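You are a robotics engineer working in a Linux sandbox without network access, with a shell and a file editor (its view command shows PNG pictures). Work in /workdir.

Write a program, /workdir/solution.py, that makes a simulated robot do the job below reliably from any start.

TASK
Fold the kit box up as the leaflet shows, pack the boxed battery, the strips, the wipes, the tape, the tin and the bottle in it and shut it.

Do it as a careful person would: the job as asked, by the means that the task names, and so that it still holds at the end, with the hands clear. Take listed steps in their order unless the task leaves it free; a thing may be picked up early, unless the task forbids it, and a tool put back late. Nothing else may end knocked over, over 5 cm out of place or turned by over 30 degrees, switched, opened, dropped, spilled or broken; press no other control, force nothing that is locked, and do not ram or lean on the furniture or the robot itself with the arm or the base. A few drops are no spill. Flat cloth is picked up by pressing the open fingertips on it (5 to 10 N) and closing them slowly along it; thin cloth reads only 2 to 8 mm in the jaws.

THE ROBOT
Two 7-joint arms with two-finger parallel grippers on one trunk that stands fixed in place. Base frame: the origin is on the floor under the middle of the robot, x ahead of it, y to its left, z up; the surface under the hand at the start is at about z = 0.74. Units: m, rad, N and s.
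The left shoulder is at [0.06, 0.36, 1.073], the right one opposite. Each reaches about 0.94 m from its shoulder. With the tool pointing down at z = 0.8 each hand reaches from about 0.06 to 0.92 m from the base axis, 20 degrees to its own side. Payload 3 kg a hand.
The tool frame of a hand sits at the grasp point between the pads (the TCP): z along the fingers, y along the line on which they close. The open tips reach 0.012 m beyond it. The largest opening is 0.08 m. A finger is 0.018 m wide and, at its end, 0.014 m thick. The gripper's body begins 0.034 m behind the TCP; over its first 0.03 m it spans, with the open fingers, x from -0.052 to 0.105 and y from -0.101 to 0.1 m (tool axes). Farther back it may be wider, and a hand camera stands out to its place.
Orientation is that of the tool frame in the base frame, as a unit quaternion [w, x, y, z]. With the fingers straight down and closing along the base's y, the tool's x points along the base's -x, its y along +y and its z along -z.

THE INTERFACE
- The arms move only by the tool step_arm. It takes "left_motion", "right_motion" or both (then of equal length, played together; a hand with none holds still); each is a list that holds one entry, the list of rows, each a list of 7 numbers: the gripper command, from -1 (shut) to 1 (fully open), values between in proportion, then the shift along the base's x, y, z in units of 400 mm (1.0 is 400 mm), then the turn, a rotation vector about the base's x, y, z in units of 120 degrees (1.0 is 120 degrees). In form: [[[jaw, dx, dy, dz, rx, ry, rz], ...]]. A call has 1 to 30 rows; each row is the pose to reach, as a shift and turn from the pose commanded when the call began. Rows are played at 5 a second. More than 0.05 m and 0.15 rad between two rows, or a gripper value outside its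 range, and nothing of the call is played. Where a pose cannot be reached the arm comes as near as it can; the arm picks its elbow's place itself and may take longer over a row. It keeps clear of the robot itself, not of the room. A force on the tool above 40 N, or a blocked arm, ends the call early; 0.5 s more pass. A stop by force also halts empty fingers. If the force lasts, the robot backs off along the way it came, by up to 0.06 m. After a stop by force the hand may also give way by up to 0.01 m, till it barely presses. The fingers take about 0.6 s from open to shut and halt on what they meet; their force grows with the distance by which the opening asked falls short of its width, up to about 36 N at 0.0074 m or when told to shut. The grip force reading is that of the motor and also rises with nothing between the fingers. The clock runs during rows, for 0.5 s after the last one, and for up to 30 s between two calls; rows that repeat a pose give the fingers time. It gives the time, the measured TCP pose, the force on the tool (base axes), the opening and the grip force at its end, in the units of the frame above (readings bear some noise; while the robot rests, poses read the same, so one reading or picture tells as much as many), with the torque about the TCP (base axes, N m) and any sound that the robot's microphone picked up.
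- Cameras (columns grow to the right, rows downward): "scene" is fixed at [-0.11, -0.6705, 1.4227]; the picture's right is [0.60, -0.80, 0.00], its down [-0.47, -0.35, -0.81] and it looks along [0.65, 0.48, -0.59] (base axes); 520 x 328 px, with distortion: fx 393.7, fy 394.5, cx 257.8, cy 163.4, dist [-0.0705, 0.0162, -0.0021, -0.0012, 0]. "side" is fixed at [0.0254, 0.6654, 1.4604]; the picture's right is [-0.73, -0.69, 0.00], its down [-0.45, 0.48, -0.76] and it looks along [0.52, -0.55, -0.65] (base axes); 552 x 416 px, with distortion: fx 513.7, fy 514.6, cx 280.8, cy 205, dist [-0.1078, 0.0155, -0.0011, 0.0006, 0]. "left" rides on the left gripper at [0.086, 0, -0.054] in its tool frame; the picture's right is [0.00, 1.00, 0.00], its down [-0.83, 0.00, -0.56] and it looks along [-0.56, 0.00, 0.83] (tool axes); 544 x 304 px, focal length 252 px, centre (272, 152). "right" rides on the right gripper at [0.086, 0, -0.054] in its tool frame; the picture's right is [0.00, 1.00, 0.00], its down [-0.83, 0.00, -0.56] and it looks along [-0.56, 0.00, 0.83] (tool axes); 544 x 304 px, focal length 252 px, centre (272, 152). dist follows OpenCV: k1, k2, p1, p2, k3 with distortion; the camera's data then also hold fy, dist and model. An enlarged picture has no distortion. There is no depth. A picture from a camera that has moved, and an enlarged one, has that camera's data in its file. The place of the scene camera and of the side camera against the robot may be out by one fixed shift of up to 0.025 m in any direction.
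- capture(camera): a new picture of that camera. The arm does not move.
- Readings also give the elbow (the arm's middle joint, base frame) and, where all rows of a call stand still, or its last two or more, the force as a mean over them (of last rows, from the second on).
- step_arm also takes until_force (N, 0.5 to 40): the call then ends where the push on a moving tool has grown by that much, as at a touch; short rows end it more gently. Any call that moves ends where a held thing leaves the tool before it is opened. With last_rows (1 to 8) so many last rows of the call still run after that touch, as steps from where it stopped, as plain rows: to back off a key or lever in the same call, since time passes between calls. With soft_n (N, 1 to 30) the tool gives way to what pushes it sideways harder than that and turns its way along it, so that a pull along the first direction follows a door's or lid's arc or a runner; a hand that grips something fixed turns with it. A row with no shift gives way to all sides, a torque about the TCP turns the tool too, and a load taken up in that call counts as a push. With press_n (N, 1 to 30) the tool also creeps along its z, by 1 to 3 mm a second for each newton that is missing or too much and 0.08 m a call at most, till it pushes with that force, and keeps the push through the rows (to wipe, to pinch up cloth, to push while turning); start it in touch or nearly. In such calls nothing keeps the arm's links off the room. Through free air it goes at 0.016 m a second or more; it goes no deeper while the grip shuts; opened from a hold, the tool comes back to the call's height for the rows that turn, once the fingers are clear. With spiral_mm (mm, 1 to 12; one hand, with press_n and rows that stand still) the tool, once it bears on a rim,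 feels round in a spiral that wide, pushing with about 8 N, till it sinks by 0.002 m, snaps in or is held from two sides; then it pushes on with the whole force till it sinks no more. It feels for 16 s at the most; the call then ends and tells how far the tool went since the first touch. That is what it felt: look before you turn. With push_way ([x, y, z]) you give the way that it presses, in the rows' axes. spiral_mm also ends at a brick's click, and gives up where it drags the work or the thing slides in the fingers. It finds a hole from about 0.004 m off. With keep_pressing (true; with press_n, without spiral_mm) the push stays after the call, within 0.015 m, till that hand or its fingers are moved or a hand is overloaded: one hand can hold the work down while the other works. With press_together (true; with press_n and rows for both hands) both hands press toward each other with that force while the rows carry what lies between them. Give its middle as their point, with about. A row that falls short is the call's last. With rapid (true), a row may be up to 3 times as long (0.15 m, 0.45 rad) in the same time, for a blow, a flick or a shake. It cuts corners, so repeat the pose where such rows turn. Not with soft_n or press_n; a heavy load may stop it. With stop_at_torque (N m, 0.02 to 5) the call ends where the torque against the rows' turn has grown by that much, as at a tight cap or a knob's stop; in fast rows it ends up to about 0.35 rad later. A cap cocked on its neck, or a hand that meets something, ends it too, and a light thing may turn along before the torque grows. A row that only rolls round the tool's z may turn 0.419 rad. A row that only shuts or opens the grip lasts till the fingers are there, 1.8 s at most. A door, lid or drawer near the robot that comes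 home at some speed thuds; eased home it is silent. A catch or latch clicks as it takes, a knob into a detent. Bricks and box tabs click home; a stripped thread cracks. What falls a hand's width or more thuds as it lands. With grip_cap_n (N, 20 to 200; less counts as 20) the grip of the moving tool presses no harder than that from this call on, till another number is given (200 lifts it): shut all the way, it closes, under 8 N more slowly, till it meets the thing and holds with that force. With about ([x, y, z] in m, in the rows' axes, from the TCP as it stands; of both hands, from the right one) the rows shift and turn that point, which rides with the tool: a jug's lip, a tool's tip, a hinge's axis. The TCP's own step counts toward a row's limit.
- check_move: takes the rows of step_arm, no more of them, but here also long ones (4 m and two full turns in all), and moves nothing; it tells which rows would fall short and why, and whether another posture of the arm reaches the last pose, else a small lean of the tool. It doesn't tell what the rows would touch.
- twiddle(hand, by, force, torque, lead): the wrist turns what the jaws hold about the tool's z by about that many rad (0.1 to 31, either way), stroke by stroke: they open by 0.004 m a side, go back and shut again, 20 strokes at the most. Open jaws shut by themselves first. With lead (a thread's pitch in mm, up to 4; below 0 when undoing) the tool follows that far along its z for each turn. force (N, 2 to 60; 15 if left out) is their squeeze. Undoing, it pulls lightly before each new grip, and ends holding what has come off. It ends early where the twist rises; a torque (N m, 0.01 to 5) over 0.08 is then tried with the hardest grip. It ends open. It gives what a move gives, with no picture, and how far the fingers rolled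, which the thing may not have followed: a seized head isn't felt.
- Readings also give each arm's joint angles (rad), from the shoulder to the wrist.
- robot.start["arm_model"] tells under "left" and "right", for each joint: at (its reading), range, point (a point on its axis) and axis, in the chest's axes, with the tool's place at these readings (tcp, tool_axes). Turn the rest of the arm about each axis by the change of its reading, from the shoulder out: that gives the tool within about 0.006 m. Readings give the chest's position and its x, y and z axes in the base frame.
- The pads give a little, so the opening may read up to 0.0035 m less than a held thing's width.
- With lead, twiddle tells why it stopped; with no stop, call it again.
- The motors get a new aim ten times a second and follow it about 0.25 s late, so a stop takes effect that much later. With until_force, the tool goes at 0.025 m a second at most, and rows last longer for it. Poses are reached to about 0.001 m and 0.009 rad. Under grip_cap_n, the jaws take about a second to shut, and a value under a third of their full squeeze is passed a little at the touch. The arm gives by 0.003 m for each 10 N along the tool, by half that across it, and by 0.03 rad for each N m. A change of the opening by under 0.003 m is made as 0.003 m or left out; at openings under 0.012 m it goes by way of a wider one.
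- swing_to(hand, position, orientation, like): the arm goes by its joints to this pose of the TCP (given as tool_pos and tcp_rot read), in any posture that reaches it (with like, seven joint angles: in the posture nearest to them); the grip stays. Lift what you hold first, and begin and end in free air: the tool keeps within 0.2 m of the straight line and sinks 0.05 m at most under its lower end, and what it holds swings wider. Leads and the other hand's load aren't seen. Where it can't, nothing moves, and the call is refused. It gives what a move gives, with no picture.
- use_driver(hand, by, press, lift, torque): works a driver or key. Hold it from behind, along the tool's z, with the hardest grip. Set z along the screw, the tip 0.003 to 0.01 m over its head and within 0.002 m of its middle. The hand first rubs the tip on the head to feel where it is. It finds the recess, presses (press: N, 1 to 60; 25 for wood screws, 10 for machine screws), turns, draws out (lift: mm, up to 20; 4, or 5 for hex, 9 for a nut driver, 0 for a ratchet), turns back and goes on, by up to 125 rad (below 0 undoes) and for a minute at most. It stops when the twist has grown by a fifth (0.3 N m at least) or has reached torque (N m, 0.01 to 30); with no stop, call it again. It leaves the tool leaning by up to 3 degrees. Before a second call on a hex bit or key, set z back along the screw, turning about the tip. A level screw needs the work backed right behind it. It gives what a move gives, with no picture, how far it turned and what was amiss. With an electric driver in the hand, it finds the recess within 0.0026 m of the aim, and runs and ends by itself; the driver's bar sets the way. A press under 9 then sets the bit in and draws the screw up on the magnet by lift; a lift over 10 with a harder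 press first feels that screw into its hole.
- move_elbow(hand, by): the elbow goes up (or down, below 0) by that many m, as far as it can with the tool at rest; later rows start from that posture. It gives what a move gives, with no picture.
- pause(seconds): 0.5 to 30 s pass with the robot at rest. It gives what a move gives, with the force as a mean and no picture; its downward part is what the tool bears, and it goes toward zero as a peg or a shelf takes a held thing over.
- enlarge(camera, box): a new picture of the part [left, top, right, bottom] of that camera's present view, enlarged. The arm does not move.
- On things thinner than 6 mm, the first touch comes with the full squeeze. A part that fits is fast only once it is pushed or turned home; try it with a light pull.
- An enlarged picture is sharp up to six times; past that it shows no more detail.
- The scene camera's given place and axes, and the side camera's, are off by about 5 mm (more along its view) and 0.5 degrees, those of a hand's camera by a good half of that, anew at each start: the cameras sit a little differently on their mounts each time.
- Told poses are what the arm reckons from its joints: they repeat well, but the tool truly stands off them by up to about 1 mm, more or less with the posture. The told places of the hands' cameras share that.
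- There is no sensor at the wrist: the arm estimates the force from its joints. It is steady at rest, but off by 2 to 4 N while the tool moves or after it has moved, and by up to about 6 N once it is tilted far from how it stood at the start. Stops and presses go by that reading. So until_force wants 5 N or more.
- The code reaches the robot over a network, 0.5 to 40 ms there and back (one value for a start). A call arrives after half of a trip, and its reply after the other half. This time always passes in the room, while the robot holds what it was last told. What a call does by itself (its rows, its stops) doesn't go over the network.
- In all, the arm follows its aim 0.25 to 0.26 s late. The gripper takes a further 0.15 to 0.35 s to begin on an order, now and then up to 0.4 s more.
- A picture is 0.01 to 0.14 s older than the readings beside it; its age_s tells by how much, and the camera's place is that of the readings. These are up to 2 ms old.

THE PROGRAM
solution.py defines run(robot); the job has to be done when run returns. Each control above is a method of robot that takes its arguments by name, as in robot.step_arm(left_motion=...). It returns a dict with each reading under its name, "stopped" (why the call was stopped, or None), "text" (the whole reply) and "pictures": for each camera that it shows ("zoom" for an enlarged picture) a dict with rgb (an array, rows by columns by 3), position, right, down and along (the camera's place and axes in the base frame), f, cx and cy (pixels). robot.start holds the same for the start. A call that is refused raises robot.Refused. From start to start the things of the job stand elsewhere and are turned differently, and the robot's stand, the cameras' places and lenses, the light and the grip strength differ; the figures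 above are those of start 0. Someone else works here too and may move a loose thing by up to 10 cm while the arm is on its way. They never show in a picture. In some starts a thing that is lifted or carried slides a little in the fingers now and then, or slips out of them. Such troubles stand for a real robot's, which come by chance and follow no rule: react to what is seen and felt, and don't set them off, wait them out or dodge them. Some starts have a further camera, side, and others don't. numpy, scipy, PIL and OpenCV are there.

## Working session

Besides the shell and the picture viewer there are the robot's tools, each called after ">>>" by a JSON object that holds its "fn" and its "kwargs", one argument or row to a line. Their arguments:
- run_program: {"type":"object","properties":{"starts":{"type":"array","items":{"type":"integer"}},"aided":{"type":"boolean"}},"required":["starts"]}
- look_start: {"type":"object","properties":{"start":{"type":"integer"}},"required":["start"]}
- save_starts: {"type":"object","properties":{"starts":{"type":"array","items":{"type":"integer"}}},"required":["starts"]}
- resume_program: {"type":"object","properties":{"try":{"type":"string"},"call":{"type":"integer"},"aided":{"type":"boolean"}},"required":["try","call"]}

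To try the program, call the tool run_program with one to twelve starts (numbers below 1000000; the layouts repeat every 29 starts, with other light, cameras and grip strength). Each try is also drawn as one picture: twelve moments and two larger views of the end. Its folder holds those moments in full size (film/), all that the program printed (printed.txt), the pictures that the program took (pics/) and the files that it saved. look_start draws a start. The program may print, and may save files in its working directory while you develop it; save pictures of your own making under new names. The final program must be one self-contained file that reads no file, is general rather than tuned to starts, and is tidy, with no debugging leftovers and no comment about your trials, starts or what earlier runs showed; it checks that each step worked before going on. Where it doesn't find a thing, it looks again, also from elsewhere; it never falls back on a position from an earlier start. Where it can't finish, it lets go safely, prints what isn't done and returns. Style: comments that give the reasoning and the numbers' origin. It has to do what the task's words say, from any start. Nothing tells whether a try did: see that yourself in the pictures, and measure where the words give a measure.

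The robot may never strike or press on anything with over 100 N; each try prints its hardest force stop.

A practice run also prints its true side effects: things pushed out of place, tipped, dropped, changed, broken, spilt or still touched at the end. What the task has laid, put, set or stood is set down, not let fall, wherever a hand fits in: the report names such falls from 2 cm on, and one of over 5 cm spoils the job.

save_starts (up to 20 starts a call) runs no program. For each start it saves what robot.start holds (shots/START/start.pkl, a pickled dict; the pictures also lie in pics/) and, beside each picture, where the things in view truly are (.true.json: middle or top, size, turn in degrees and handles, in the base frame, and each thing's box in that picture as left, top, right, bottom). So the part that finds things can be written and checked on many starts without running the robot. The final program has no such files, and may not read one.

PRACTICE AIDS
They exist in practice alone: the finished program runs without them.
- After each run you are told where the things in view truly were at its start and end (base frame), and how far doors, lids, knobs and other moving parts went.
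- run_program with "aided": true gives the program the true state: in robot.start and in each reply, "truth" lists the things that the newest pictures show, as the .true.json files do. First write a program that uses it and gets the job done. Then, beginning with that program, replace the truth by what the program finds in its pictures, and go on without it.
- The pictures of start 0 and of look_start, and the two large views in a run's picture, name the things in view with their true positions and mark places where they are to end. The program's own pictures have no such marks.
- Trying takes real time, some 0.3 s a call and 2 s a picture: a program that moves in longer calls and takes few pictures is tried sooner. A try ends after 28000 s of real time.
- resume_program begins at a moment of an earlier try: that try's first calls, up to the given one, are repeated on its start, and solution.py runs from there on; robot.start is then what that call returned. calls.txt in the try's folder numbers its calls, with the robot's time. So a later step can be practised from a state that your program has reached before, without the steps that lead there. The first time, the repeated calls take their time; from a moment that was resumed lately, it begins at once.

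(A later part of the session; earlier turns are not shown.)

```bash
cd /workdir; sed -n 1,520p dev/job.py
```

```text
# ---------------------------------------------------------------- the job

# Fingertips, attitude and opening of each hand for the first looks. The cameras face three ways, which shows their
# errors on the mounts, and the fingers hide other parts of the table when open than when shut.
SURVEY = (((380, 260, 1140), (180, 12, 0), (380, -300, 1140), (180, 12, 0), 80),
          ((380, 260, 1140), (180, 12, 0), (380, -300, 1140), (180, 12, 0), 0),
          ((520, 170, 1080), (90, 0, 0), (520, -230, 1080), (270, 0, 0), 0),
          ((720, 300, 1090), (20, 15, 200), (720, -350, 1090), (340, 15, 160), 80))
SECOND_LOOK = (((620, 380, 1090), (180, 10, 0), (620, -430, 1090), (180, 10, 0), 80),
               ((480, 420, 1060), (90, 20, 270), (480, -480, 1060), (270, 20, 90), 80),
               ((780, 330, 1090), (90, 10, 270), (780, -380, 1090), (270, 10, 90), 80))
# Where each item goes (u, v, heading of its length): one layer, with 6 mm around it and the fingers as it is set
# down in this order, and clear of where the wings and the flap come in.
SLOTS = {'battery': (-40, -26, 0), 'strips': (-5, 40, 90), 'wipes': (50, 5, 0),
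         'tape': (53, -47, 90), 'tin': (54, 54, 90), 'bottle': (-60, 40, 90)}
# The fingertips take an item 7 mm above its foot, which puts the pads on the middle of its sides.
GRIP_HEIGHT = 7.0
Grasp = collections.namedtuple('Grasp', 'cost hand R width opening plain')


def on_chain(front, top, inner, r):
    """The point on the inner wall's outside that lies r from its crease, with the three creases at these angles."""
    def along(a):
        return np.array([0, -cos(a), sin(a)])
    slope = front + top + inner
    return [0, -89, 1.5] + 50 * along(front) + 7 * along(front + top) + r * along(slope) + 1.5 * along(slope - 90)


class Job:
    """F is the hand at the box's front wall, B the one at its lid. Places are in the box's axes unless said otherwise."""

    def __init__(self, robot):
        self.robot, self.arms = robot, Arms(robot)
        self.mounts = {hand: np.zeros(6) for hand in HANDS}
        self.folds, self.items, self.held, self.dropped, self.done = {}, {}, {}, set(), []
        self.attempt, self.misses, self.holding = 0, [], np.zeros(3)

    # ------------------------------------------------------------ looking

    def view(self, hand):
        picture = self.robot.capture(camera=hand)['pictures'][hand]
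        keep(self, picture, hand)  # DEV
        return View(picture, hand, self.mounts[hand], robot_parts(self.arms.last))

    def look_round(self, stations):
        views = []
        for left, left_attitude, right, right_attitude, opening in stations:
            ways = {}
            for hand, p, angles in (('left', left, left_attitude), ('right', right, right_attitude)):
                q, Q = self.arms.aim[hand]
                # Each new attempt looks from a little elsewhere.
                p = p + heading(100 * self.attempt) * 35 * (self.attempt > 0)
                ways[hand] = [(np.r_[q[:2], max(q[2], 1060)], Q), (p, attitude(*angles), opening)]
            self.arms.go(ways)
            views += [self.view(hand) for hand in HANDS]
        return views

    def survey(self):
        """Finds the blank, and by its known outline the cameras' errors; then the table's edge, the leaflet and the items."""
        views = self.look_round(SURVEY)
        fit = fit_box(views[:4], search_box(views[:4], Frame(500, 0, 0), {}, range(0, 360, 6)), {}, {})
        mounts = {hand: np.zeros(6) for hand in HANDS}
        fit = fit_box(views, fit.place, {}, {}, mounts, (8, 4, 3, 3))
        log('survey', fit.share, mounts)  # DEV
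        if fit.share < 0.85:
            raise Upset('the blank is not seen at one place in all the pictures')
        mirror = abs(wrap(fit.place.yaw)) < 90
        self.mounts, self.box = mounts, Frame(*fit.place.origin[:2], fit.place.yaw, mirror)
        self.F, self.B = HANDS[::-1] if mirror else HANDS
        self.edge, self.leaflet = find_table_edge(views, self.box), find_leaflet(views, self.box)
        if self.leaflet is None:
            raise Upset('the leaflet is not seen')
        self.find_items(views, ITEMS)
        if len(self.items) < len(ITEMS):
            views += self.look_round(SECOND_LOOK)
            self.find_items(views, ITEMS)
        self.clutter = find_clutter(views, self.box, self.leaflet, self.edge, self.items)
        # Between the outermost things that lie on it, there is surely table.
        ys = [spot.middle[1] for spot in self.items.values()] + list(self.box.point([(0, -190, 0), (0, 300, 0)])[:, 1])
        self.span = min(ys) - 10, max(ys) + 10
        log('edge', np.round(self.edge, 2), 'leaflet', self.leaflet.middle.round(), 'clutter', len(self.clutter) // 3, {n: s.middle[:2].round().tolist() for n, s in self.items.items()})  # DEV
        # A close look tells a camera's shift on its mount from its turn.
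        self.arms.go({hand: [(np.array([480.0, y, 1060]), attitude(180))] for hand, y in zip(HANDS, (250, -250))})
        self.hover({self.F: ((40, -110), attitude(0), 0), self.B: ((40, 230), attitude(0), 0)})
        views, mounts = views[:8] + [self.view(hand) for hand in HANDS], dict(mounts)
        fit = fit_box(views, self.box, {}, {}, mounts, (6, 4, 3))
        log('survey', fit.share, mounts)  # DEV
        if fit.share > 0.93:
            self.mounts, self.box = mounts, fit.place

    def find_items(self, views, names, radius=np.inf):
        """Notes where the pictures show these items; answers with those that they don't show."""
        missing = []
        for name in names:
            def possible(p):
                near = name not in self.items or np.linalg.norm(p - self.items[name].middle) < radius
                # Only in the box may a thing lie above the table's level.
                borne = p[2] < TABLE + 12 or (abs(self.box.local(p)[:2] - (0, 90)) < (115, 190)).all()
                return near and borne and self.on_table(self.box.local(p)) > -10 and self.leaflet.gap(p) > 10
            spot = agree(views, name, TABLE + np.arange(0, 70 if name in self.dropped else 1, 5), possible)
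            if spot:
                low = TABLE + ITEMS[name][2] / 2 + CARD * (abs(self.box.local(spot.middle)[:2]) < (106, 89)).all()
                self.items[name] = spot._replace(middle=np.r_[spot.middle[:2], max(spot.middle[2], low)])
            else:
                missing.append(name)
        return missing

    def loose(self):
        return {name: spot for name, spot in self.items.items() if name not in self.done and not self.in_tray(name)}

    def in_tray(self, name):
        return 'back' in self.done and (abs(self.box.local(self.items[name].middle)[:2]) < (106, 89)).all()

    def stand_back(self):
        """Both hands go up to where their cameras, between them, see all of the box."""
        goals, height = {self.F: np.array([100, -110, 260]), self.B: np.array([100, 230, 260])}, self.top() + 40
        tips = {hand: self.tip(hand) for hand in HANDS}
        self.arms.go({hand: [self.box.pose([p[0], p[1], max(p[2], height)], R)] for hand, (p, R) in tips.items()})
        # The hand that stands more in the other's way goes first.
        for hand in sorted(HANDS, key=lambda h: np.linalg.norm((tips[h][0] - goals[other(h)])[:2])):
            self.arms.go({hand: [self.box.pose(goals[hand], attitude(0, 12, 180)) + (0,)]})
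            self.arms.unwind(hand)

    def inspect(self, *guesses):
        """Measures the box's place and folds. Each guess names folds that may have changed, and what they may be now."""
        self.stand_back()
        views, unsure = [self.view(hand) for hand in HANDS], {name for guess in guesses for name in guess}
        slack = {**dict.fromkeys(self.folds, 1.5), **dict.fromkeys(unsure, 30)}
        for far in (False, True):
            fits, place = [], self.box
            for guess in guesses or ({},):
                folds = {**self.folds, **guess}
                for span in (40, 10) if far else ():
                    place = search_box(views, place, folds, place.yaw + np.linspace(-span, span, 17))
                fits.append(fit_box(views, place, folds, slack))
            fit = min(fits, key=lambda f: f.misfit)
            seen(self, 'inspect', fit, views)  # DEV
            if fit.share > 0.8 and fit.unsure < 1.5:
                self.box = fit.place
                self.folds.update({name: fit.folds[name] for name in unsure})
                self.find_items(views, self.loose(), 130)
                return views
        raise Upset('the box is not seen as it should be')

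    def check(self, *hands):
        """A look from where the hands are now, to be sure that the box still lies there, and to the millimetre."""
        views = [self.view(hand) for hand in hands or HANDS]
        fit = fit_box(views, self.box, self.folds, {name: 1 for name in self.folds}, reaches=(12, 6, 4, 3), off=3)
        seen(self, 'check', fit, views)  # DEV
        if fit.share < 0.55:
            raise Upset('the box has moved')
        self.box = fit.place
        return views

    # ------------------------------------------------------------ simple moves

    def tip(self, hand, part=TIP):
        return self.box.unpose(self.arms.aim[hand], part)

    def top(self):
        """The height of the box's highest point, with the walls' 53 mm as the least."""
        return max(53, box_points(self.box, self.folds)[:, 2].max() - TABLE)

    def lift(self, hand, height=90):
        p, R = self.tip(hand)
        self.arms.move(hand, self.box.pose([p[0], p[1], max(p[2], height)], R), free=True)

    def hover(self, goals, height=None):
        """Brings each hand over its goal (place, attitude, opening), by way of a height that clears the box."""
        ways, height = {}, height or self.top() + 37
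        for hand, (p, R, opening) in goals.items():
            q, Q = self.tip(hand)
            ways[hand] = [self.box.pose([q[0], q[1], max(q[2], height)], Q), self.box.pose([p[0], p[1], height], R) + (opening,)]
        self.arms.go(ways)

    def descend(self, hand, p, R, part=TIP):
        """At 90 mm/s, so that meeting something unforeseen ends in a moderate force."""
        self.arms.move(hand, self.box.pose(p, R, part), step=18, free=True)

    def touch(self, hand, p, R, part=TIP, deeper=3.0):
        """Feels down for the card at p and answers with its height. The force reading may jump as a move begins."""
        for _ in range(3):
            through = self.arms.move(hand, self.box.pose(p - UP * deeper, R, part), step=1.5, until_force=7, may_stop=True)
            height = self.box.unpose(self.arms.pose(hand), part)[0][2]
            if through or height < p[2] + 1.5:
                break
        if abs(height - p[2]) > 3:
            raise Upset('the card is not felt where it should be')
        self.arms.aim[hand] = self.box.pose([p[0], p[1], height], R, part)
        return height

    def bear(self, hand):
        """Presses with the holding force and goes on doing so. The arm's give adds a sideways push, which is corrected."""
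        arms = self.arms
        for share in (0, 1, 1):
            p, R = arms.aim[hand]
            # Sideways, the force changes by 2 to 3 N for each mm.
            shift = share * np.clip((arms.force(hand) + self.holding) * [1, 1, 0] / 3, -5, 5)
            arms.press(hand, [(p + shift, R)] * 3, -self.holding[2], [0, 0, -1], keep_pressing=True, may_stop=True)

    def hold_for(self, holder, u, v, R, force, hand, p, Q, opening=0):
        """One hand pins the card to the table with its shut fingers, while the other waits over its work at p."""
        self.hover({holder: ((u, v), R, 0), hand: (p, Q, opening)})
        self.check()
        self.hover({holder: ((u, v), R, 0)})
        spot = np.array([u, v, CARD + (block((-9, 9), (-13, 13), (0,)) @ R[2]).max()])
        self.descend(holder, spot + UP * 5, R)
        self.touch(holder, spot, R)
        # The table's friction alone would not bear the work's push, so the holder also pushes toward the other hand.
        toward = heading(90 * round(bearing(np.array(p[:2]) - (u, v)) / 90))
        self.holding = force * (self.box.axes @ toward / 5 - UP)
        self.bear(holder)
        show(self, 'holding', holder)  # DEV
        self.check(hand)

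    # ------------------------------------------------------------ folding

    def meet_edge(self, hand, holder, edge, out, R, part, push):
        """Sets the side of the shut fingers against a flat panel's edge, hard enough to lift it by friction."""
        arms, at, o = self.arms, self.box.pose, heading(out)
        # The arm's height is unsure by 1 mm and the card is 3 mm thick, so its top is felt first, where table bears it.
        overhang = self.on_table(edge) < -15
        gauge = edge - o * (-12 if overhang else 9 + np.clip(4 - self.on_table(edge), 0, 20))
        # The hand goes across low down, where its wrist passes under the other arm.
        p, Q = self.tip(hand, part)
        arms.go({hand: [at([p[0], p[1], 30], Q, part), at(gauge + UP * 30, R, part)]})
        self.descend(hand, gauge + UP * 7, R, part)
        top = 0 if overhang else self.touch(hand, gauge + UP * CARD, R, part)
        arms.move(hand, at(gauge + UP * (top + 3), R, part), at(edge + o * 5 + UP * (top + 3), R, part), step=8)
        arms.move(hand, *[at(edge + o * 5 + UP * (top - d), R, part) for d in (0, 1, 1.6, 2.2)], may_stop=True)
        show(self, f'down {top:.1f}', hand)  # DEV
        if arms.force(holder)[2] < -0.5 * self.holding[2]:
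            self.bear(holder)
        arms.move(hand, at(edge - o * 0.5 + UP * (top - 2.2), R, part), step=2, may_stop=True)
        # The press overshoots by a share of what is missing, so it is built up in steps.
        for force in np.linspace(8, push, 2 + (push > 15)):
            arms.press(hand, [arms.aim[hand]] * 4, force, self.box.way(-o))
        show(self, 'preload', hand, holder)  # DEV
        return top - 2.2

    def on_table(self, p):
        x, y, _ = self.box.point(p)
        return x - self.edge[0] - self.edge[1] * y

    def fold_panel(self, name, hand, holder, crease, aside, length, camera, angle, lean=0):
        """Lifts a flat panel by its edge and pushes it over to `angle`; held there for 6 s, it stays at 0.6 of that.

        The hard pushes go through `crease`, in line with the holder, or they would spin the box. The last part is
        done `aside` from there, where the two hands can pass each other.
        """
        arms, at, out = self.arms, self.box.pose, PANELS[name][2]
        crease, o, R, way = np.r_[crease, 0.0], heading(out), attitude(camera), self.box.way(-heading(out))
        part, now = TIP + np.array([9, 13, 0]) * np.round(R.T @ -o), self.folds.get(name, 0)

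        def rise(p, a, start):
            return at(p + UP * length * (sin(a) - sin(start)) - o * length * (cos(start) - cos(a)), R, part)

        if now < 9:
            # The crease takes up to 6.5 N at the edge, and friction gives half of the push. That carries the edge to
< truncated lines 262-274 >
...lear + aside, R, part), step=20, free=True)
        else:
            self.hover({hand: (crease + aside + o * (length * cos(min(now, 85)) + 22), R, 0)}, 60)
        crease = crease + aside
        p = crease + o * (length * cos(min(now, 85)) + 3.5) + UP * max(2.5, length * sin(now) - 12)
        arms.move(hand, at(p + o * 3, R, part), at(p, R, part), step=15, may_stop=True)
        if now < 50:
            arms.press(hand, [rise(p, a, now) for a in [now] * 5 + [*np.arange(now + 2, 61, 3)]], 10, way)
        show(self, '58', hand)  # DEV
        # Up to the vertical the edge rests on the finger's side; beyond it the finger's corner bears 12 mm from the edge.
        r = length - 12
        arc = [at(crease + o * (length * cos(a) + 1.5) + UP * (length * sin(a) - 11.5), R, part) for a in (68, 76, 84) if a > now - 4]
        over = [at(crease + o * (r * cos(a) + 1.5 * sin(a)) + UP * (1.5 + r * sin(a) - 1.5 * cos(a)),
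                   attitude(camera, lean * min(1, (a - 92) / 40), out), part) for a in np.linspace(92, angle, int((angle - 92) / 8) + 1)]
        arms.move(hand, *arc, *over)
        show(self, 'folded', hand)  # DEV
        arms.pause(6)
        arms.move(hand, *over[-2::-2], at(crease + o * 20 + UP * r, R, part), free=True)
        self.folds[name] = 0.58 * angle

    def measure(self, name):
        """A panel that stands upright shows little of its outline and may read too high: it never rests beyond the forecast."""
        forecast = self.folds.get(name, 0)
        # Pushed far over, a side bends its ears back against the flat front and back walls.
        ears = [ear for ear, panel in PANELS.items() if panel[0] == name]
        self.inspect(*[{name: a, **dict.fromkeys(ears, -10 * (a > 70))} for a in (forecast, 45, 15, 0)])
        if forecast > 70:
            self.folds[name] = min(self.folds[name], forecast)

    def expect(self, name, least):
        self.measure(name)
        if self.folds[name] < least:
            raise Upset(f'the {name} stands at {self.folds[name]:.0f} degrees')

    def fold_side(self, name):
        """A side has to rest upright: if it leans out, its ears stand too high for the inner wall to pass over them."""
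        s = 1 if 'near' in name else -1
        # The near side is folded by the hand that it points to, so that the arms don't cross.
        t = -1 if s > 0 and (self.box.axes[1, 0] > 0) ^ (self.F == 'left') ^ (len(self.misses) % 2 == 1) else 1
        hand, holder = (self.F, self.B)[::t]
        if self.folds.get(name, 0) < 72:
            R = attitude(0, 25, 155 * t) if s > 0 else attitude(0, 19, 90)
            self.hold_for(holder, -40 * s, 47 * t, R, 27, hand, (s * 166, -70 * t), attitude(0))
            self.fold_panel(name, hand, holder, (s * 106.5, 34 * t), np.array([0, -104 * t, 0]), 50, 0, 155, 15)
            self.expect(name, 72)

    def fold_ear(self, name):
        """Pinches an ear and turns it about its crease: a finger's push would bend the side instead."""
        su, sv = 1 if 'near' in name else -1, 1 if 'back' in name else -1
        arms, (hand, holder) = self.arms, (self.B, self.F)[::sv]
        tilt, start = turn([0, 1, 0], su * 3), max(self.folds.get(name, 0), -8)

        def grip(a, height=31, facing=None):
            spin = tilt @ turn(UP, su * sv * a)
            return [su * 106.5, sv * 85.7, 1.5] + spin @ [0, sv * 38, height], spin @ (R if facing is None else facing)

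        def sweep(angles):
            arms.move(hand, *[self.box.pose(*grip(a)) for a in angles])

        def rolled(facing):
            rolls = [wrist_roll(hand, self.box.pose(*grip(a, facing=facing))) for a in (77, start, 77, 154)]
            return abs(np.unwrap(np.radians(rolls))).max()

        # Of the two ways to face the ear, the wrist has room for the whole turn in one.
        R = min(attitude(90), attitude(-90), key=rolled)
        if arms.force(holder)[2] > 12 and self.tip(holder)[0][2] < 12:
            self.hover({hand: (*grip(start), 40)}, 75)
            self.check(hand)
        else:
            self.hold_for(holder, 0, -170 if sv > 0 else 215, attitude(0, 10, -90 * sv), 25, hand, *grip(start), 40)
        self.descend(hand, *grip(start))
        arms.move(hand, opening=0, grip_cap_n=20)
        show(self, 'pinched', hand)  # DEV
        if not 1.2 < arms.opening(hand) < 6:
            raise Upset(f'the {name} is not between the fingers')
        try:
            sweep(np.arange(start + 7, 154, 7.5).tolist() + [154])
        finally:
            spin = tilt.T @ self.box.unpose(arms.pose(hand))[1] @ R.T
            self.folds[name] = max(start, 0.58 * ((su * sv * bearing(spin[:, 0]) + 90) % 360 - 90))
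        arms.pause(6)
        pinched = arms.opening(hand) > 1.2
        sweep(np.linspace(154, 90, 9)[1:])
        arms.move(hand, opening=30)
        arms.move(hand, self.box.pose(*grip(90, 80)), free=True)
        show(self, 'ear released', hand)  # DEV
        if not pinched:
            self.folds[name] = start
            raise Upset(f'the {name} slipped from the fingers')

    def raise_front(self):
        """Front wall, wall top and inner wall lie as one chain. Lifted by its end and held, it stays 25 mm up."""
        arms, hand, R, part = self.arms, self.F, attitude(0), TIP - [0, 13, 0]
        self.hold_for(self.B, 0, 28, attitude(0, 15, 90), 27, hand, (0, -200), R)
        at = self.box.pose
        self.meet_edge(hand, self.B, np.array([0, -194.3, 0]), -90, R, part, 12)
        # A steady push would buckle the 105 mm chain. Bowed by a few mm, it keeps up 10 N by its own spring.
        p = self.tip(hand, part)[0]
        arms.move(hand, *[at(p + [0, 105 - np.sqrt(105 ** 2 - h * h) + np.interp(h, (3, 40, 73), (0, 3, 5)), h], R, part)
                          for h in [1, 2, 3, 4, 6, 8, *range(10, 74, 3)]])
        show(self, 'lifted', hand)  # DEV
        arms.pause(3)
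        p = self.tip(hand, part)[0]
        arms.move(hand, at(p + [0, -4, 8], R, part), at([0, -235, p[2] + 8], R, part), step=20, free=True, may_stop=True)

    def roll_front(self):
        """Pushes the front wall up, then the wall top and the inner wall over the ears and down into the tray."""
        arms, hand, rest = self.arms, self.F, self.chain()
        start = sum(rest)

        def pushing(slope, inward=0):
            """The leading finger on the inner wall's outside, when that has turned by `slope` in all."""
            # The crease with the longest lever gives first: the front wall until the ears stop it, then the wall top.
            load = np.clip((slope - start) / 26, 0, 1)
            top, inner = rest[1] + 11 * load, rest[2] + np.interp(slope, (110, 150), (8, 14)) * load
            # The front wall bends the ears in. Sliding toward the crease, the finger's friction eases that, and beyond
            # 150 degrees it draws the wall back, so that the ears spring out from under the inner wall.
            front = min(slope - top - inner, np.interp(slope, (150, 172), (92, 86)))
            top = min(slope - front - inner, max(79, top))
            p = on_chain(front, top, slope - front - top, np.interp(slope, (92, 150), (42, 34)) if slope > 90 else 48.3)
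            if slope <= 90:
                p += [0, inward * np.interp(slope, (start + 15, max(start + 16, 80)), (1, 0)), -np.interp(slope, (30, 70, 90), (14, 12, 6.3))]
                p[2] = max(p[2], 2.5)
            # The hand leans in, so that the finger keeps its lever when the inner wall comes down on the ears.
            lean, opening = np.interp(slope, (135, 173, 208, 222), (0, 25, 42, 45)), np.interp(slope, (98, 125), (0, 50))
            return self.box.pose(p, attitude(0, lean, 90), TIP - [0, opening / 2 + 13, 0]) + (opening,)

        def straddling(inner, outer, w, lean=0):
            return self.box.pose([0, inner, w], attitude(0, lean, 90), TIP - [0, (inner - outer) / 2, 0]) + (inner - outer,)

        p, R = self.box.unpose(pushing(start)[:2])
        p += 12 * np.array([0, -sin(max(start, 90)), -cos(max(start, 90))])
        self.hold_for(self.B, 0, 260, attitude(0, 12, 90), 15, hand, p, R, pushing(start)[2])
        self.descend(hand, p, R)
        inward = 0
        if start < 60:
            # Friction has to carry the end until the push turns the wall by itself.
            arms.move(hand, pushing(start, -2), step=4)
            arms.press(hand, [arms.aim[hand]] * 5, 7, self.box.way([0, 1, 0]))
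            inward = np.clip((arms.aim[hand][0] - pushing(start)[0]) @ self.box.axes[:, 1], -6, 8)
            show(self, f'engaged {inward:.1f}', hand)  # DEV
        slopes = [*np.arange(start, 90, 4), *np.arange(max(start, 94), 222, 4), 222]
        for k in (70, 90, 110, 130, 150):  # DEV
            if [1 for slope in slopes if k - (70 if k == 70 else 20) < slope <= k]:  # DEV
                arms.move(hand, *[pushing(slope, inward) for slope in slopes if k - (70 if k == 70 else 20) < slope <= k], step=8, twist=3)  # DEV
                show(self, f'roll {k}', hand)  # DEV
        #F arms.move(hand, *[pushing(slope, inward) for slope in slopes if slope <= 150], step=8, twist=3)
        # From here on the push goes down into the table, and the leaning hand needs the holder's room.
        p, R = self.tip(self.B)
        arms.move(self.B, self.box.pose(p + UP * 30, R), self.box.pose(p + [0, 90, 90], R), free=True)
        for k in (168, 186, 204, 222):  # DEV
            arms.move(hand, *[pushing(slope, inward) for slope in slopes if k - 18 < slope <= k], step=8, twist=3)  # DEV
            show(self, f'roll {k}', hand)  # DEV
        #F arms.move(hand, *[pushing(slope) for slope in slopes if slope > 150], step=8, twist=3)
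        # The hand rights itself, one finger inside the inner wall and one outside the front wall.
        arms.move(hand, *[straddling(*state) for state in ((-64, -114, 37, 28), (-61, -106, 33, 12), (-60, -94, 29), (-60, -92, 22),
                                                           (-58, -92, 12), (-66, -92, 12))], step=2.5, twist=2.5)
        show(self, 'rolled', hand)  # DEV

    def latch_front(self):
        """With both walls pinched, the palm presses the wall top down and rocks; eased, the two tabs click into their slots."""
        arms, at, hand, R, down = self.arms, self.box.pose, self.F, attitude(0), [0, 0, -1]
        for rock in (2, 2.5, 3, 3):
            # The tabs drag on the floor for the last 20 degrees. Each time the inner finger rises, its friction eases them.
            for _ in range(3):
                arms.move(hand, *[at([0, -85.7, 12], attitude(0, 4 * a, 90)) for a in (1, 1, -1, -1) * 2 + (0, 0)],
                          opening=8.3, step=4, grip_cap_n=200, may_stop=True)
                show(self, 'squeezing', hand)  # DEV
                if arms.opening(hand) < 12:
                    break
            arms.move(hand, at([0, -85.7, -1], R), step=1.5, may_stop=True)
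            show(self, 'down', hand)  # DEV
            arms.press(hand, [at([0, -85.7, -1], attitude(0, rock * a, 90)) for a in (1, 1, -1, -1) * 3 + (0, 0)], 30, down, may_stop=True)
            show(self, 'rocked', hand)  # DEV
            arms.press(hand, [arms.aim[hand]] * 8, 30, down, opening=12, may_stop=True)
            show(self, 'eased', hand)  # DEV
            arms.move(hand, at([0, -85.7, 12], R), step=4, may_stop=True)
            if arms.clicks >= 2:
                break
        arms.move(hand, opening=70)
        self.lift(hand)

    def chain(self):
        return [self.folds.get(name, 0) for name in ('front', 'top', 'inner')]

    def fold_front(self):
        """Only tabs that are in their slots keep the front wall upright."""
        # At the first lift the edge lies at the very fingertip and often slips off; it then rests 5 mm up, and the second holds.
        for _ in range(2):
            if on_chain(*self.chain(), 48.3)[2] < 10.5:
                self.raise_front()
                self.inspect(*GUESSES['front'][-2:], dict(front=0, top=0, inner=0))
        if on_chain(*self.chain(), 48.3)[2] < 8:
            raise Upset('the front wall did not come up')
        if self.chain()[0] < 84:
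            self.arms.clicks = 0
            self.roll_front()
        else:
            self.hover({self.F: ((0, -81), attitude(0), 45)})
            self.descend(self.F, [0, -81, 12], attitude(0))
        self.latch_front()
        # The wall top bears on the ears, which draws the sides upright.
        self.folds.update({name: 89 for name in self.folds if 'side' in name and self.arms.clicks})
        self.inspect(*GUESSES['front'])
        if self.arms.clicks < 2 or self.folds['front'] < 84:
            raise Upset('the tabs are not in their slots')
        self.folds.update(GUESSES['front'][0])

    def fold_flap(self):
        """The flap is left short of square, so that it bears on the inner wall: its friction keeps the lid shut."""
        if self.folds.get('flap', 0) < 70:
            self.hold_for(self.F, 0, 195, attitude(-90, 25, -90), 27, self.B, (0, 350), attitude(90))
            self.fold_panel('flap', self.B, self.F, (0, 307), np.zeros(3), 41, 90, 132)
            self.expect('flap', 70)

    def fold_wing(self, name):
        """The wings are left beyond square, so that they pass inside the side walls."""
        if self.folds.get(name, 0) >= 89:
            return
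        if 'near' in name:
            self.hold_for(self.F, -82, 224, attitude(-90, 22, -90), 27, self.B, (156, 248), attitude(90))
            self.fold_panel(name, self.B, self.F, (102, 248), np.array([0, 26, 0]), 41.5, 90, 165)
        else:
            # With the hands' bodies along v, they stay clear of the leaflet.
            self.hold_for(self.F, 78, 224, attitude(-90, 22, -90), 27, self.B, (-153, 276), attitude(0))
            self.fold_panel(name, self.B, self.F, (-102, 248), np.array([0, 26, 0]), 41.5, 0, 165, 20)
        self.expect(name, 89)

    def on_lid(self, back, lid, r, R, edge):
        """The finger's point `edge` on the lid's outside, r from its crease; the lid's end rests on its side while it is low."""
        def along(a):
            return np.array([0, cos(a), sin(a)])
        slope, low = back + lid, back + lid < 90
        p = [0, 89, 1.5] + 50 * along(back) + (168 if low else r) * along(slope) + 1.5 * along(slope - 90)
        return self.box.pose(p, R, TIP + edge - UP * np.interp(slope, (10, 25), (9, 16)) * low)

    def tuck_back_ears(self):
        """An ear that rests short of square overhangs the back wall's crease and jams it. One finger gets it farther than a pinch."""
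        for su in (1, -1):
            def behind(a, off=0, w=30):
                p = [su * 106.5, 85.7, w] + turn(UP, su * a) @ [su * (1.5 + off), 42, 0]
                return self.box.pose(p, attitude(90, np.interp(a, (90, 140), (0, 14)), 90), TIP + [-9, 13 * su, 0])

            p, R = self.box.unpose(behind(88, 8))
            self.hover({self.B: (p, R, 0)})
            self.descend(self.B, p, R)
            angles = np.linspace(88, 158, 10)
```

```bash
cd /workdir; sed -n 258,278p dev/job.py; echo ......; sed -n 520,780p dev/job.py
```

```text
            return at(p + UP * length * (sin(a) - sin(start)) - o * length * (cos(start) - cos(a)), R, part)

        if now < 9:
            # The crease takes up to 6.5 N at the edge, and friction gives half of the push. That carries the edge to
            # 32 degrees, from where it springs back to 12 mm above the table: enough for the finger's side.
            push = 22 if name == 'flap' else 16 if name == 'near wing' else 20
            low = self.meet_edge(hand, holder, crease + o * length, out, R, part, push)
            p = self.tip(hand, part)[0]
            arms.press(hand, [rise(p, a, 0) for a in [*np.arange(1, 10, 1.25), *range(10, 33, 2)] + [32] * 6], push, way)
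            show(self, 'lifted', hand)  # DEV
            q = self.box.unpose(arms.pose(hand), part)[0]
            give = (q - crease) @ o - np.sqrt(max(length ** 2 - (q[2] - low) ** 2, 0))
            if abs(give) > 14:
                raise Upset(f'the {name} did not come up')
            crease, now = crease + o * (give + 1), 12
            clear = crease + o * (length + 7) + UP * (q[2] + 8)
            arms.move(hand, at(q + o * 3 + UP * 8, R, part), at(clear, R, part), at(clear + aside, R, part), step=20, free=True)
        else:
            self.hover({hand: (crease + aside + o * (length * cos(min(now, 85)) + 22), R, 0)}, 60)
        crease = crease + aside
        p = crease + o * (length * cos(min(now, 85)) + 3.5) + UP * max(2.5, length * sin(now) - 12)
......
            angles = np.linspace(88, 158, 10)
            self.arms.move(self.B, *[behind(a) for a in angles])
            show(self, 'tucked ear', self.B, self.F)  # DEV
            self.arms.pause(6)
            self.arms.move(self.B, *[behind(a) for a in angles[-2::-2]], behind(88, 4), behind(88, 4, 70))
            show(self, 'left ear', self.B, self.F)  # DEV
        self.folds.update({'near back ear': 95, 'far back ear': 95})

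    def fold_back(self):
        """Raises the back wall against the ears. The lid's weight takes it down to about 30 degrees again."""
        arms, F, B, flap = self.arms, self.F, self.B, self.folds['flap']

        def grip(a):
            return ([0, 89, 1.5] + turn([1, 0, 0], a) @ [0, 218 + 20 * cos(flap), 20 * sin(flap)],
                    turn([1, 0, 0], flap - 90 + min(a, 52)) @ attitude(0))

        def lifting(slope):
            lid = np.interp(slope, (10, 35, 88, 102), (0, 8, 8, 12))
            return self.on_lid(slope - lid, lid, 152, attitude(90, np.interp(slope, (10, 25, 90), (33, 43, 0)), 90), [-9, 0, 0])

        # The empty tray would tip, so F holds it by the front wall.
        start = self.folds.get('back', 0) + self.folds.get('lid', 0)
        self.hover({F: ((0, -85.7), attitude(0), 40), B: ((50, 160), attitude(0), 0)})
        self.check()
        self.descend(F, [0, -85.7, 30], attitude(0))
        arms.move(F, opening=0, grip_cap_n=20)
        if self.folds['far back ear'] < 95 and start < 20:
            self.tuck_back_ears()
        if start < 14:
            self.hover({B: (*grip(start), 40)})
            self.descend(B, *grip(start))
            arms.move(B, opening=0, grip_cap_n=20)
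            show(self, 'pinched', B, F)  # DEV
            if arms.opening(B) < 1.2:
                raise Upset('the flap is not between the fingers')
            arms.move(B, *[self.box.pose(*grip(a)) for a in np.linspace(start, 63, 21)[1:]])
            arms.pause(6)
            arms.move(B, *[self.box.pose(*grip(a)) for a in range(60, 23, -3)])
            arms.move(B, opening=50)
            p, R = self.tip(B)
            arms.move(B, self.box.pose(p - R[:, 2] * 45, R))
            show(self, 'clear', B)  # DEV
        # The finger has to begin under the lid's end: higher up it would push on the flap and buckle the lid.
        start = max(10, start - 8)
        p, R = self.box.unpose(lifting(start))
        self.hover({B: (p + [0, 30, 0], R, 0)}, 160)
        self.descend(B, p + [0, 30, 0], R)
        show(self, 'under', B); allangles(self)  # DEV
        arms.move(B, *[lifting(slope) for slope in np.linspace(start, 88, 9)], lifting(102), step=10)
        show(self, 'up', B)  # DEV
        arms.pause(2)
        arms.move(B, *[lifting(slope) for slope in (88, 75, 60, 48)], step=20)
        p, R = self.tip(B)
        arms.move(B, self.box.pose(p + [0, 40, 0], R))
        arms.move(F, opening=50)
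        self.folds.update(back=30, lid=3)
        self.inspect(*GUESSES['back'])
        # A back wall that jams halfway rests near 14 degrees, and the lid's crease has given instead.
        if self.folds['back'] + self.folds['lid'] * (self.attempt > 1) < 20:
            raise Upset('the back wall did not come up')

    # ------------------------------------------------------------ making room

    def make_room(self):
        """Slides the box to where the hands reach it and clear the leaflet; items that lie in the way go aside first."""
        to_fold = [name for name in STEPS if name not in self.done]
        for _ in range(6):
            goal, blocked, cost = plan_place(self.box, self.folds, to_fold, self.leaflet, self.edge, self.span, self.loose(), self.misses)
            if to_fold[0] == 'back':
                raised = {**self.folds, 'back': 33}
                blocked += [name for name, spot in self.loose().items() if self.choose_grasp(name, spot, raised).cost > 50]
            log('plan', goal.origin[:2].round(), round(goal.yaw), blocked, round(cost, 1))  # DEV
            if blocked:
                self.put_aside(blocked[0], goal)
            elif goal is not self.box:
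                self.slide(goal)
            else:
                return
            self.inspect()

    def slide(self, goal):
        """Pressing on the blank doesn't drag it, so it is led by the near side wall."""
        arms, hand, R = self.arms, self.B, turn([0, 1, 0], 6) @ attitude(90)
        # The grip is level with the middle of the weight. Once the lid is raised, it also has to clear that and the items.
        p = np.array([109, -15, 32] if 'back' in self.done else [109, 50, 22])
        self.park(self.F)
        self.hover({hand: (p, R, 50)})
        self.check()
        self.descend(hand, p, R)
        arms.move(hand, opening=0, grip_cap_n=30)
        show(self, 'pinched', hand)  # DEV
        if not 1.2 < arms.opening(hand) < 12:
            raise Upset('the side wall is not between the fingers')
        now = np.r_[self.box.origin[:2], goal.yaw + wrap(self.box.yaw - goal.yaw)]
        places = [Frame(*slide_way(now, np.r_[goal.origin[:2], goal.yaw], k), goal.mirror) for k in np.linspace(0, 1, 7)]
        try:
            arms.move(hand, *[place.pose(p + UP, R) for place in places], step=6, twist=2, carrying=True)
        finally:
            self.box = min(places, key=lambda place: np.linalg.norm(place.pose(p, R)[0] - arms.pose(hand)[0]))
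        show(self, 'slid', hand)  # DEV
        arms.move(hand, opening=40)

    # ------------------------------------------------------------ carrying (base frame)

    def obstacles(self, but, folds=None):
        others = [item_points(name, spot) for name, spot in self.items.items() if name != but]
        return np.vstack([box_points(self.box, folds or self.folds), self.clutter, *others])

    def choose_grasp(self, name, spot, folds=None):
        """The plainest grip that the arm reaches and that keeps the hand off the box, the leaflet and the other things."""
        length, width, height, _ = ITEMS[name]
        p = spot.middle + UP * (GRIP_HEIGHT - height / 2)
        hand = min(HANDS, key=lambda h: np.linalg.norm(p[:2] - SHOULDERS[h]))
        points = self.obstacles(name, folds)
        points = points[np.linalg.norm((points - p)[:, :2], axis=1) < 260]
        # A carton that is gripped askew turns into line as the fingers shut.
        sides = [(a, width, 0) for a in range(0, 360, 15) if name in ROUND]
        sides += [(spot.yaw + a + skew, width, skew) for a in (0, 180) for skew in (0, 16, -16) if name not in ROUND]
        sides += [(spot.yaw + a, length, 0) for a in (90, 270) if name in ('wipes', 'strips')]
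        grasps = []
        for (camera, across, skew), lean, spare in itertools.product(sides, (0, 15, -15, 28, -28), (22, 10)):
            R, opening = attitude(camera, lean, camera), min(across + spare + abs(skew) / 2, 80)
            tcp = p + UP * 9 * abs(sin(lean)) - R @ TIP
            cost = abs(wrap(camera - 180)) / 120 + 3 * (lean != 0) + abs(lean) / 15 + 4 * (across != width) + 5 * (skew != 0) + (spare < 20)
            cost += 60 * (abs(wrist_roll(hand, (tcp, R))) > 160)
            reach, least = stretch(hand, (tcp, R))
            cost += 60 * (not least - 35 < reach < REACH + 5) + max(0, reach - REACH + 20, least - reach) / 4
            if cost < min((g.cost for g in grasps), default=np.inf):
                blocks = hand_blocks(opening)
                gap = min(gap_to(points, (tcp, R), blocks[:4]) + 3, gap_to(points, (tcp, R), blocks[4:]) - 3,
                          self.leaflet.gap(hand_corners(tcp + R @ TIP, R)).min() - 5)
                grasps.append(Grasp(cost + 100 * (gap < 3) + max(0, 14 - gap) / 4, hand, R, across, opening, lean == 0 and across == width))
        return min(grasps, key=lambda g: g.cost)

    def travel(self, hand, p, R, opening=None):
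        """Brings the fingertips to p, everywhere as low as is clear: what slips then doesn't fall far."""
        arms, name, (q, Q) = self.arms, self.held.get(hand), self.arms.aim[hand]
        q, points, opening = q + Q @ TIP, self.obstacles(name), arms.jaw[hand] if opening is None else opening
        blocks = np.vstack([hand_blocks(arms.opening(hand) if name else 80)] + [(-55, 55, -36, 36, 22)] * bool(name))
        corners, line = np.array([q, p]), self.box.local(np.linspace(q, p, 30))
        if name and self.folds.get('back', 0) > 10 and (abs(line[:, :2] - (0, 200)) < (130, 80)).all(1).any():
            # Down the middle of the raised lid, a thing that slips slides between the ears into the tray.
            corners = np.array([q, *[self.box.point([0, np.clip(v, 100, 300), 0]) for v in line[[0, -1], 1]], p])
        gone = np.r_[0, np.cumsum(np.linalg.norm(np.diff(corners[:, :2], axis=0), axis=1) + 1e-6)]
        turns = [Q] + [row[1] for row in arms.route(hand, [(p - R @ TIP, R)], step=25 * np.linalg.norm(p - q) / gone[-1] + 1)]
        tips = np.column_stack([np.interp(np.linspace(0, gone[-1], len(turns)), gone, along) for along in corners.T])
        for tip, T in zip(tips, turns):
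            for tip[2] in TABLE + np.arange(45 if name else 70, 330, 8):
                if gap_to(points, (tip - T @ TIP, T), blocks) > 8 and self.leaflet.gap(hand_corners(tip, T)).min() > 8:
                    break
        # Each row also clears what its neighbours have to, and the way rises and falls by 30 mm a row at most.
        tips[[0, -1], 2] = np.maximum(tips[[0, -1], 2], (q[2] - 30, p[2]))
        apart = abs(np.subtract.outer(*[np.arange(len(tips))] * 2))
        tips[:, 2] = (tips[:, 2] - 30 * np.maximum(apart - 1, 0)).max(1)
        arms.go({hand: [(tip - T @ TIP, T, opening) for tip, T in zip([*tips, p], [*turns, R])]}, carrying=bool(name))

    def park(self, hand):
        """Out of the other hand's way, with the tray in view."""
        p, R = self.tip(hand)
        goal = np.array([max(380, self.box.origin[0] - 100), SHOULDERS[hand][1] + 40 * np.sign(SHOULDERS[hand][1]), TABLE + 290])
        if np.linalg.norm(self.arms.aim[hand][0] - goal) > 30:
            self.arms.go({hand: [self.box.pose([p[0], p[1], max(p[2], self.top() + 40)], R), (goal, attitude(180, 12, 0))]})

    def seek(self, name):
        """Looks for an item that isn't where it was: from above the box, then all over the table."""
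        for stations in (None, SURVEY[:2], SURVEY[2:] + SURVEY[:1], SECOND_LOOK + SURVEY[:1]):
            if stations is None:
                self.stand_back()
            views = self.look_round(stations) if stations else [self.view(hand) for hand in HANDS]
            if not self.find_items(views, [name], np.inf if stations else 200):
                return
        raise Upset(f'the {name} is not seen')

    def pick(self, name):
        """Looks at the item from just above it, takes it and answers with the grasp."""
        arms, height = self.arms, ITEMS[name][2]
        if name not in self.items:
            self.seek(name)
        for _ in range(5):
            spot = self.items[name]
            grasp = self.choose_grasp(name, spot)
            log('grasp', name, spot.middle.round(), round(spot.yaw), f'cost {grasp.cost:.1f}', grasp.hand, round(bearing(grasp.R[:, 0])), grasp.opening, grasp.plain)  # DEV
            if grasp.cost > 55:
                raise Upset(f'there is no room to take the {name}')
            hand, R = grasp.hand, grasp.R
            self.park(other(hand))
            self.travel(hand, np.r_[spot.middle[:2], TABLE + 70], R, grasp.opening)
            view = self.view(hand)
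            spots = find_item(view, name, spot.middle[2] - height / 2, spot.middle, 130)
            spots = [s for s in spots if s.score > (0.5 if name in self.dropped else 0.62)]
            item_seen(self, name, spots, view)  # DEV
            if not spots:
                self.seek(name)
                continue
            self.items[name] = seen_at = min(spots, key=lambda s: np.linalg.norm(s.middle - spot.middle))
            spin = wrap(seen_at.yaw - spot.yaw, 180)
            if np.linalg.norm(seen_at.middle - spot.middle) > 10 or abs(spin) > 10:
                continue
            R = turn(UP, spin) @ R
            tcp = seen_at.middle + UP * (GRIP_HEIGHT - height / 2 + 9 * abs(R[2, 0])) - R @ TIP
            arms.move(hand, (tcp + UP * 45, R), (tcp + UP * 22, R), step=15)
            if not self.lower(hand, tcp, R):
                raise Upset(f'a finger met something beside the {name}')
            arms.move(hand, opening=0, grip_cap_n=20)
            show(self, 'gripped', hand)  # DEV
            if not -6 < arms.opening(hand) - grasp.width < 3:
                raise Upset(f'the {name} is not between the fingers')
            self.held[hand] = name
            arms.move(hand, (tcp + UP * 20, R), step=10, carrying=True)
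            return grasp._replace(R=R)
        raise Upset(f'the {name} is not seen from close by')

    def lower(self, hand, tcp, R, slack=2.0):
        """Feels down to this pose; answers whether it came within `slack` of it before it met something."""
        for _ in range(3):
            before = self.arms.pose(hand)[0][2]
            if self.arms.move(hand, (tcp, R), step=5, until_force=8, may_stop=True, carrying=hand in self.held):
                return True
            if 'left the tool' in self.arms.last['stopped']:
                raise Upset('it slipped from the fingers')
            if before - self.arms.pose(hand)[0][2] < 1 and self.arms.force(hand)[2] > 8:
                break
        return self.arms.pose(hand)[0][2] - tcp[2] < slack

    def set_down(self, name, grasp, middle, R, spare):
        """Sets the held item down with its middle at this place, and opens the fingers by `spare`."""
        arms, hand, height = self.arms, grasp.hand, ITEMS[name][2]
        self.travel(hand, np.r_[middle[:2], TABLE + 72], R)
        if middle[2] - height / 2 > TABLE + 1:
            local = self.box.local(middle)
            self.check()
            middle = self.box.point(local)
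        tcp = middle + UP * (GRIP_HEIGHT - height / 2 + 9 * abs(R[2, 0])) - R @ TIP
        arms.move(hand, (np.r_[tcp[:2], arms.aim[hand][0][2]], R), carrying=True)
        if not arms.holds(hand):
            raise Upset(f'the {name} slipped from the fingers')
        # An item that has slid in the fingers lands up to 13 mm early. If its place is taken again and again, it goes on
        # top of what lies there: the box has room for two layers.
        if not self.lower(hand, tcp, R, 24 if self.attempt > 2 else 14):
            raise Upset(f'the {name} met something on its way down')
        show(self, 'set', hand)  # DEV
        short = UP * max(arms.pose(hand)[0][2] - tcp[2], 0)
        middle, tcp = middle + short * (short[2] > 14), tcp + short
        arms.move(hand, opening=min(grasp.width + spare, 80))
        del self.held[hand]
        self.dropped.discard(name)
        self.items[name] = Spot(middle, bearing(R[:, 0]) + 90 * (grasp.width != ITEMS[name][1]), 1)
        arms.move(hand, (tcp + UP * 25, R), step=8)
        arms.go({hand: [(tcp + UP * 75, R)]})

    def put_aside(self, name, goal):
        """To the nearest free place where it is out of the box's way and easy to take again."""
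        spot, (length, _, height, _) = self.items[name], ITEMS[name]
        hand = self.choose_grasp(name, spot).hand
        places = block(np.arange(self.edge[0] + 60, 820, 15), np.arange(self.span[1] + 15, self.span[0] - 15, -15), (TABLE + height / 2,))
        places = places[(np.linalg.norm(places[:, :2] - SHOULDERS[hand], axis=1) < REACH) & (self.leaflet.gap(places) > 40)]
        floor = Floor({**self.folds, 'back': 0, 'lid': 0}, [n for n in STEPS if n not in self.done])
        others = np.vstack([self.clutter, *[item_points(n, s) for n, s in self.items.items() if n != name]])
        now, then = np.r_[self.box.origin[:2], goal.yaw + wrap(self.box.yaw - goal.yaw)], np.r_[goal.origin[:2], goal.yaw]
        room = [floor.gap(Frame(*slide_way(now, then, k), goal.mirror).local(places)) - 15 for k in np.linspace(0, 1, 5)]
        room.append(np.linalg.norm(places[:, None, :2] - others[None, :, :2], axis=2).min(1) - 25)
```

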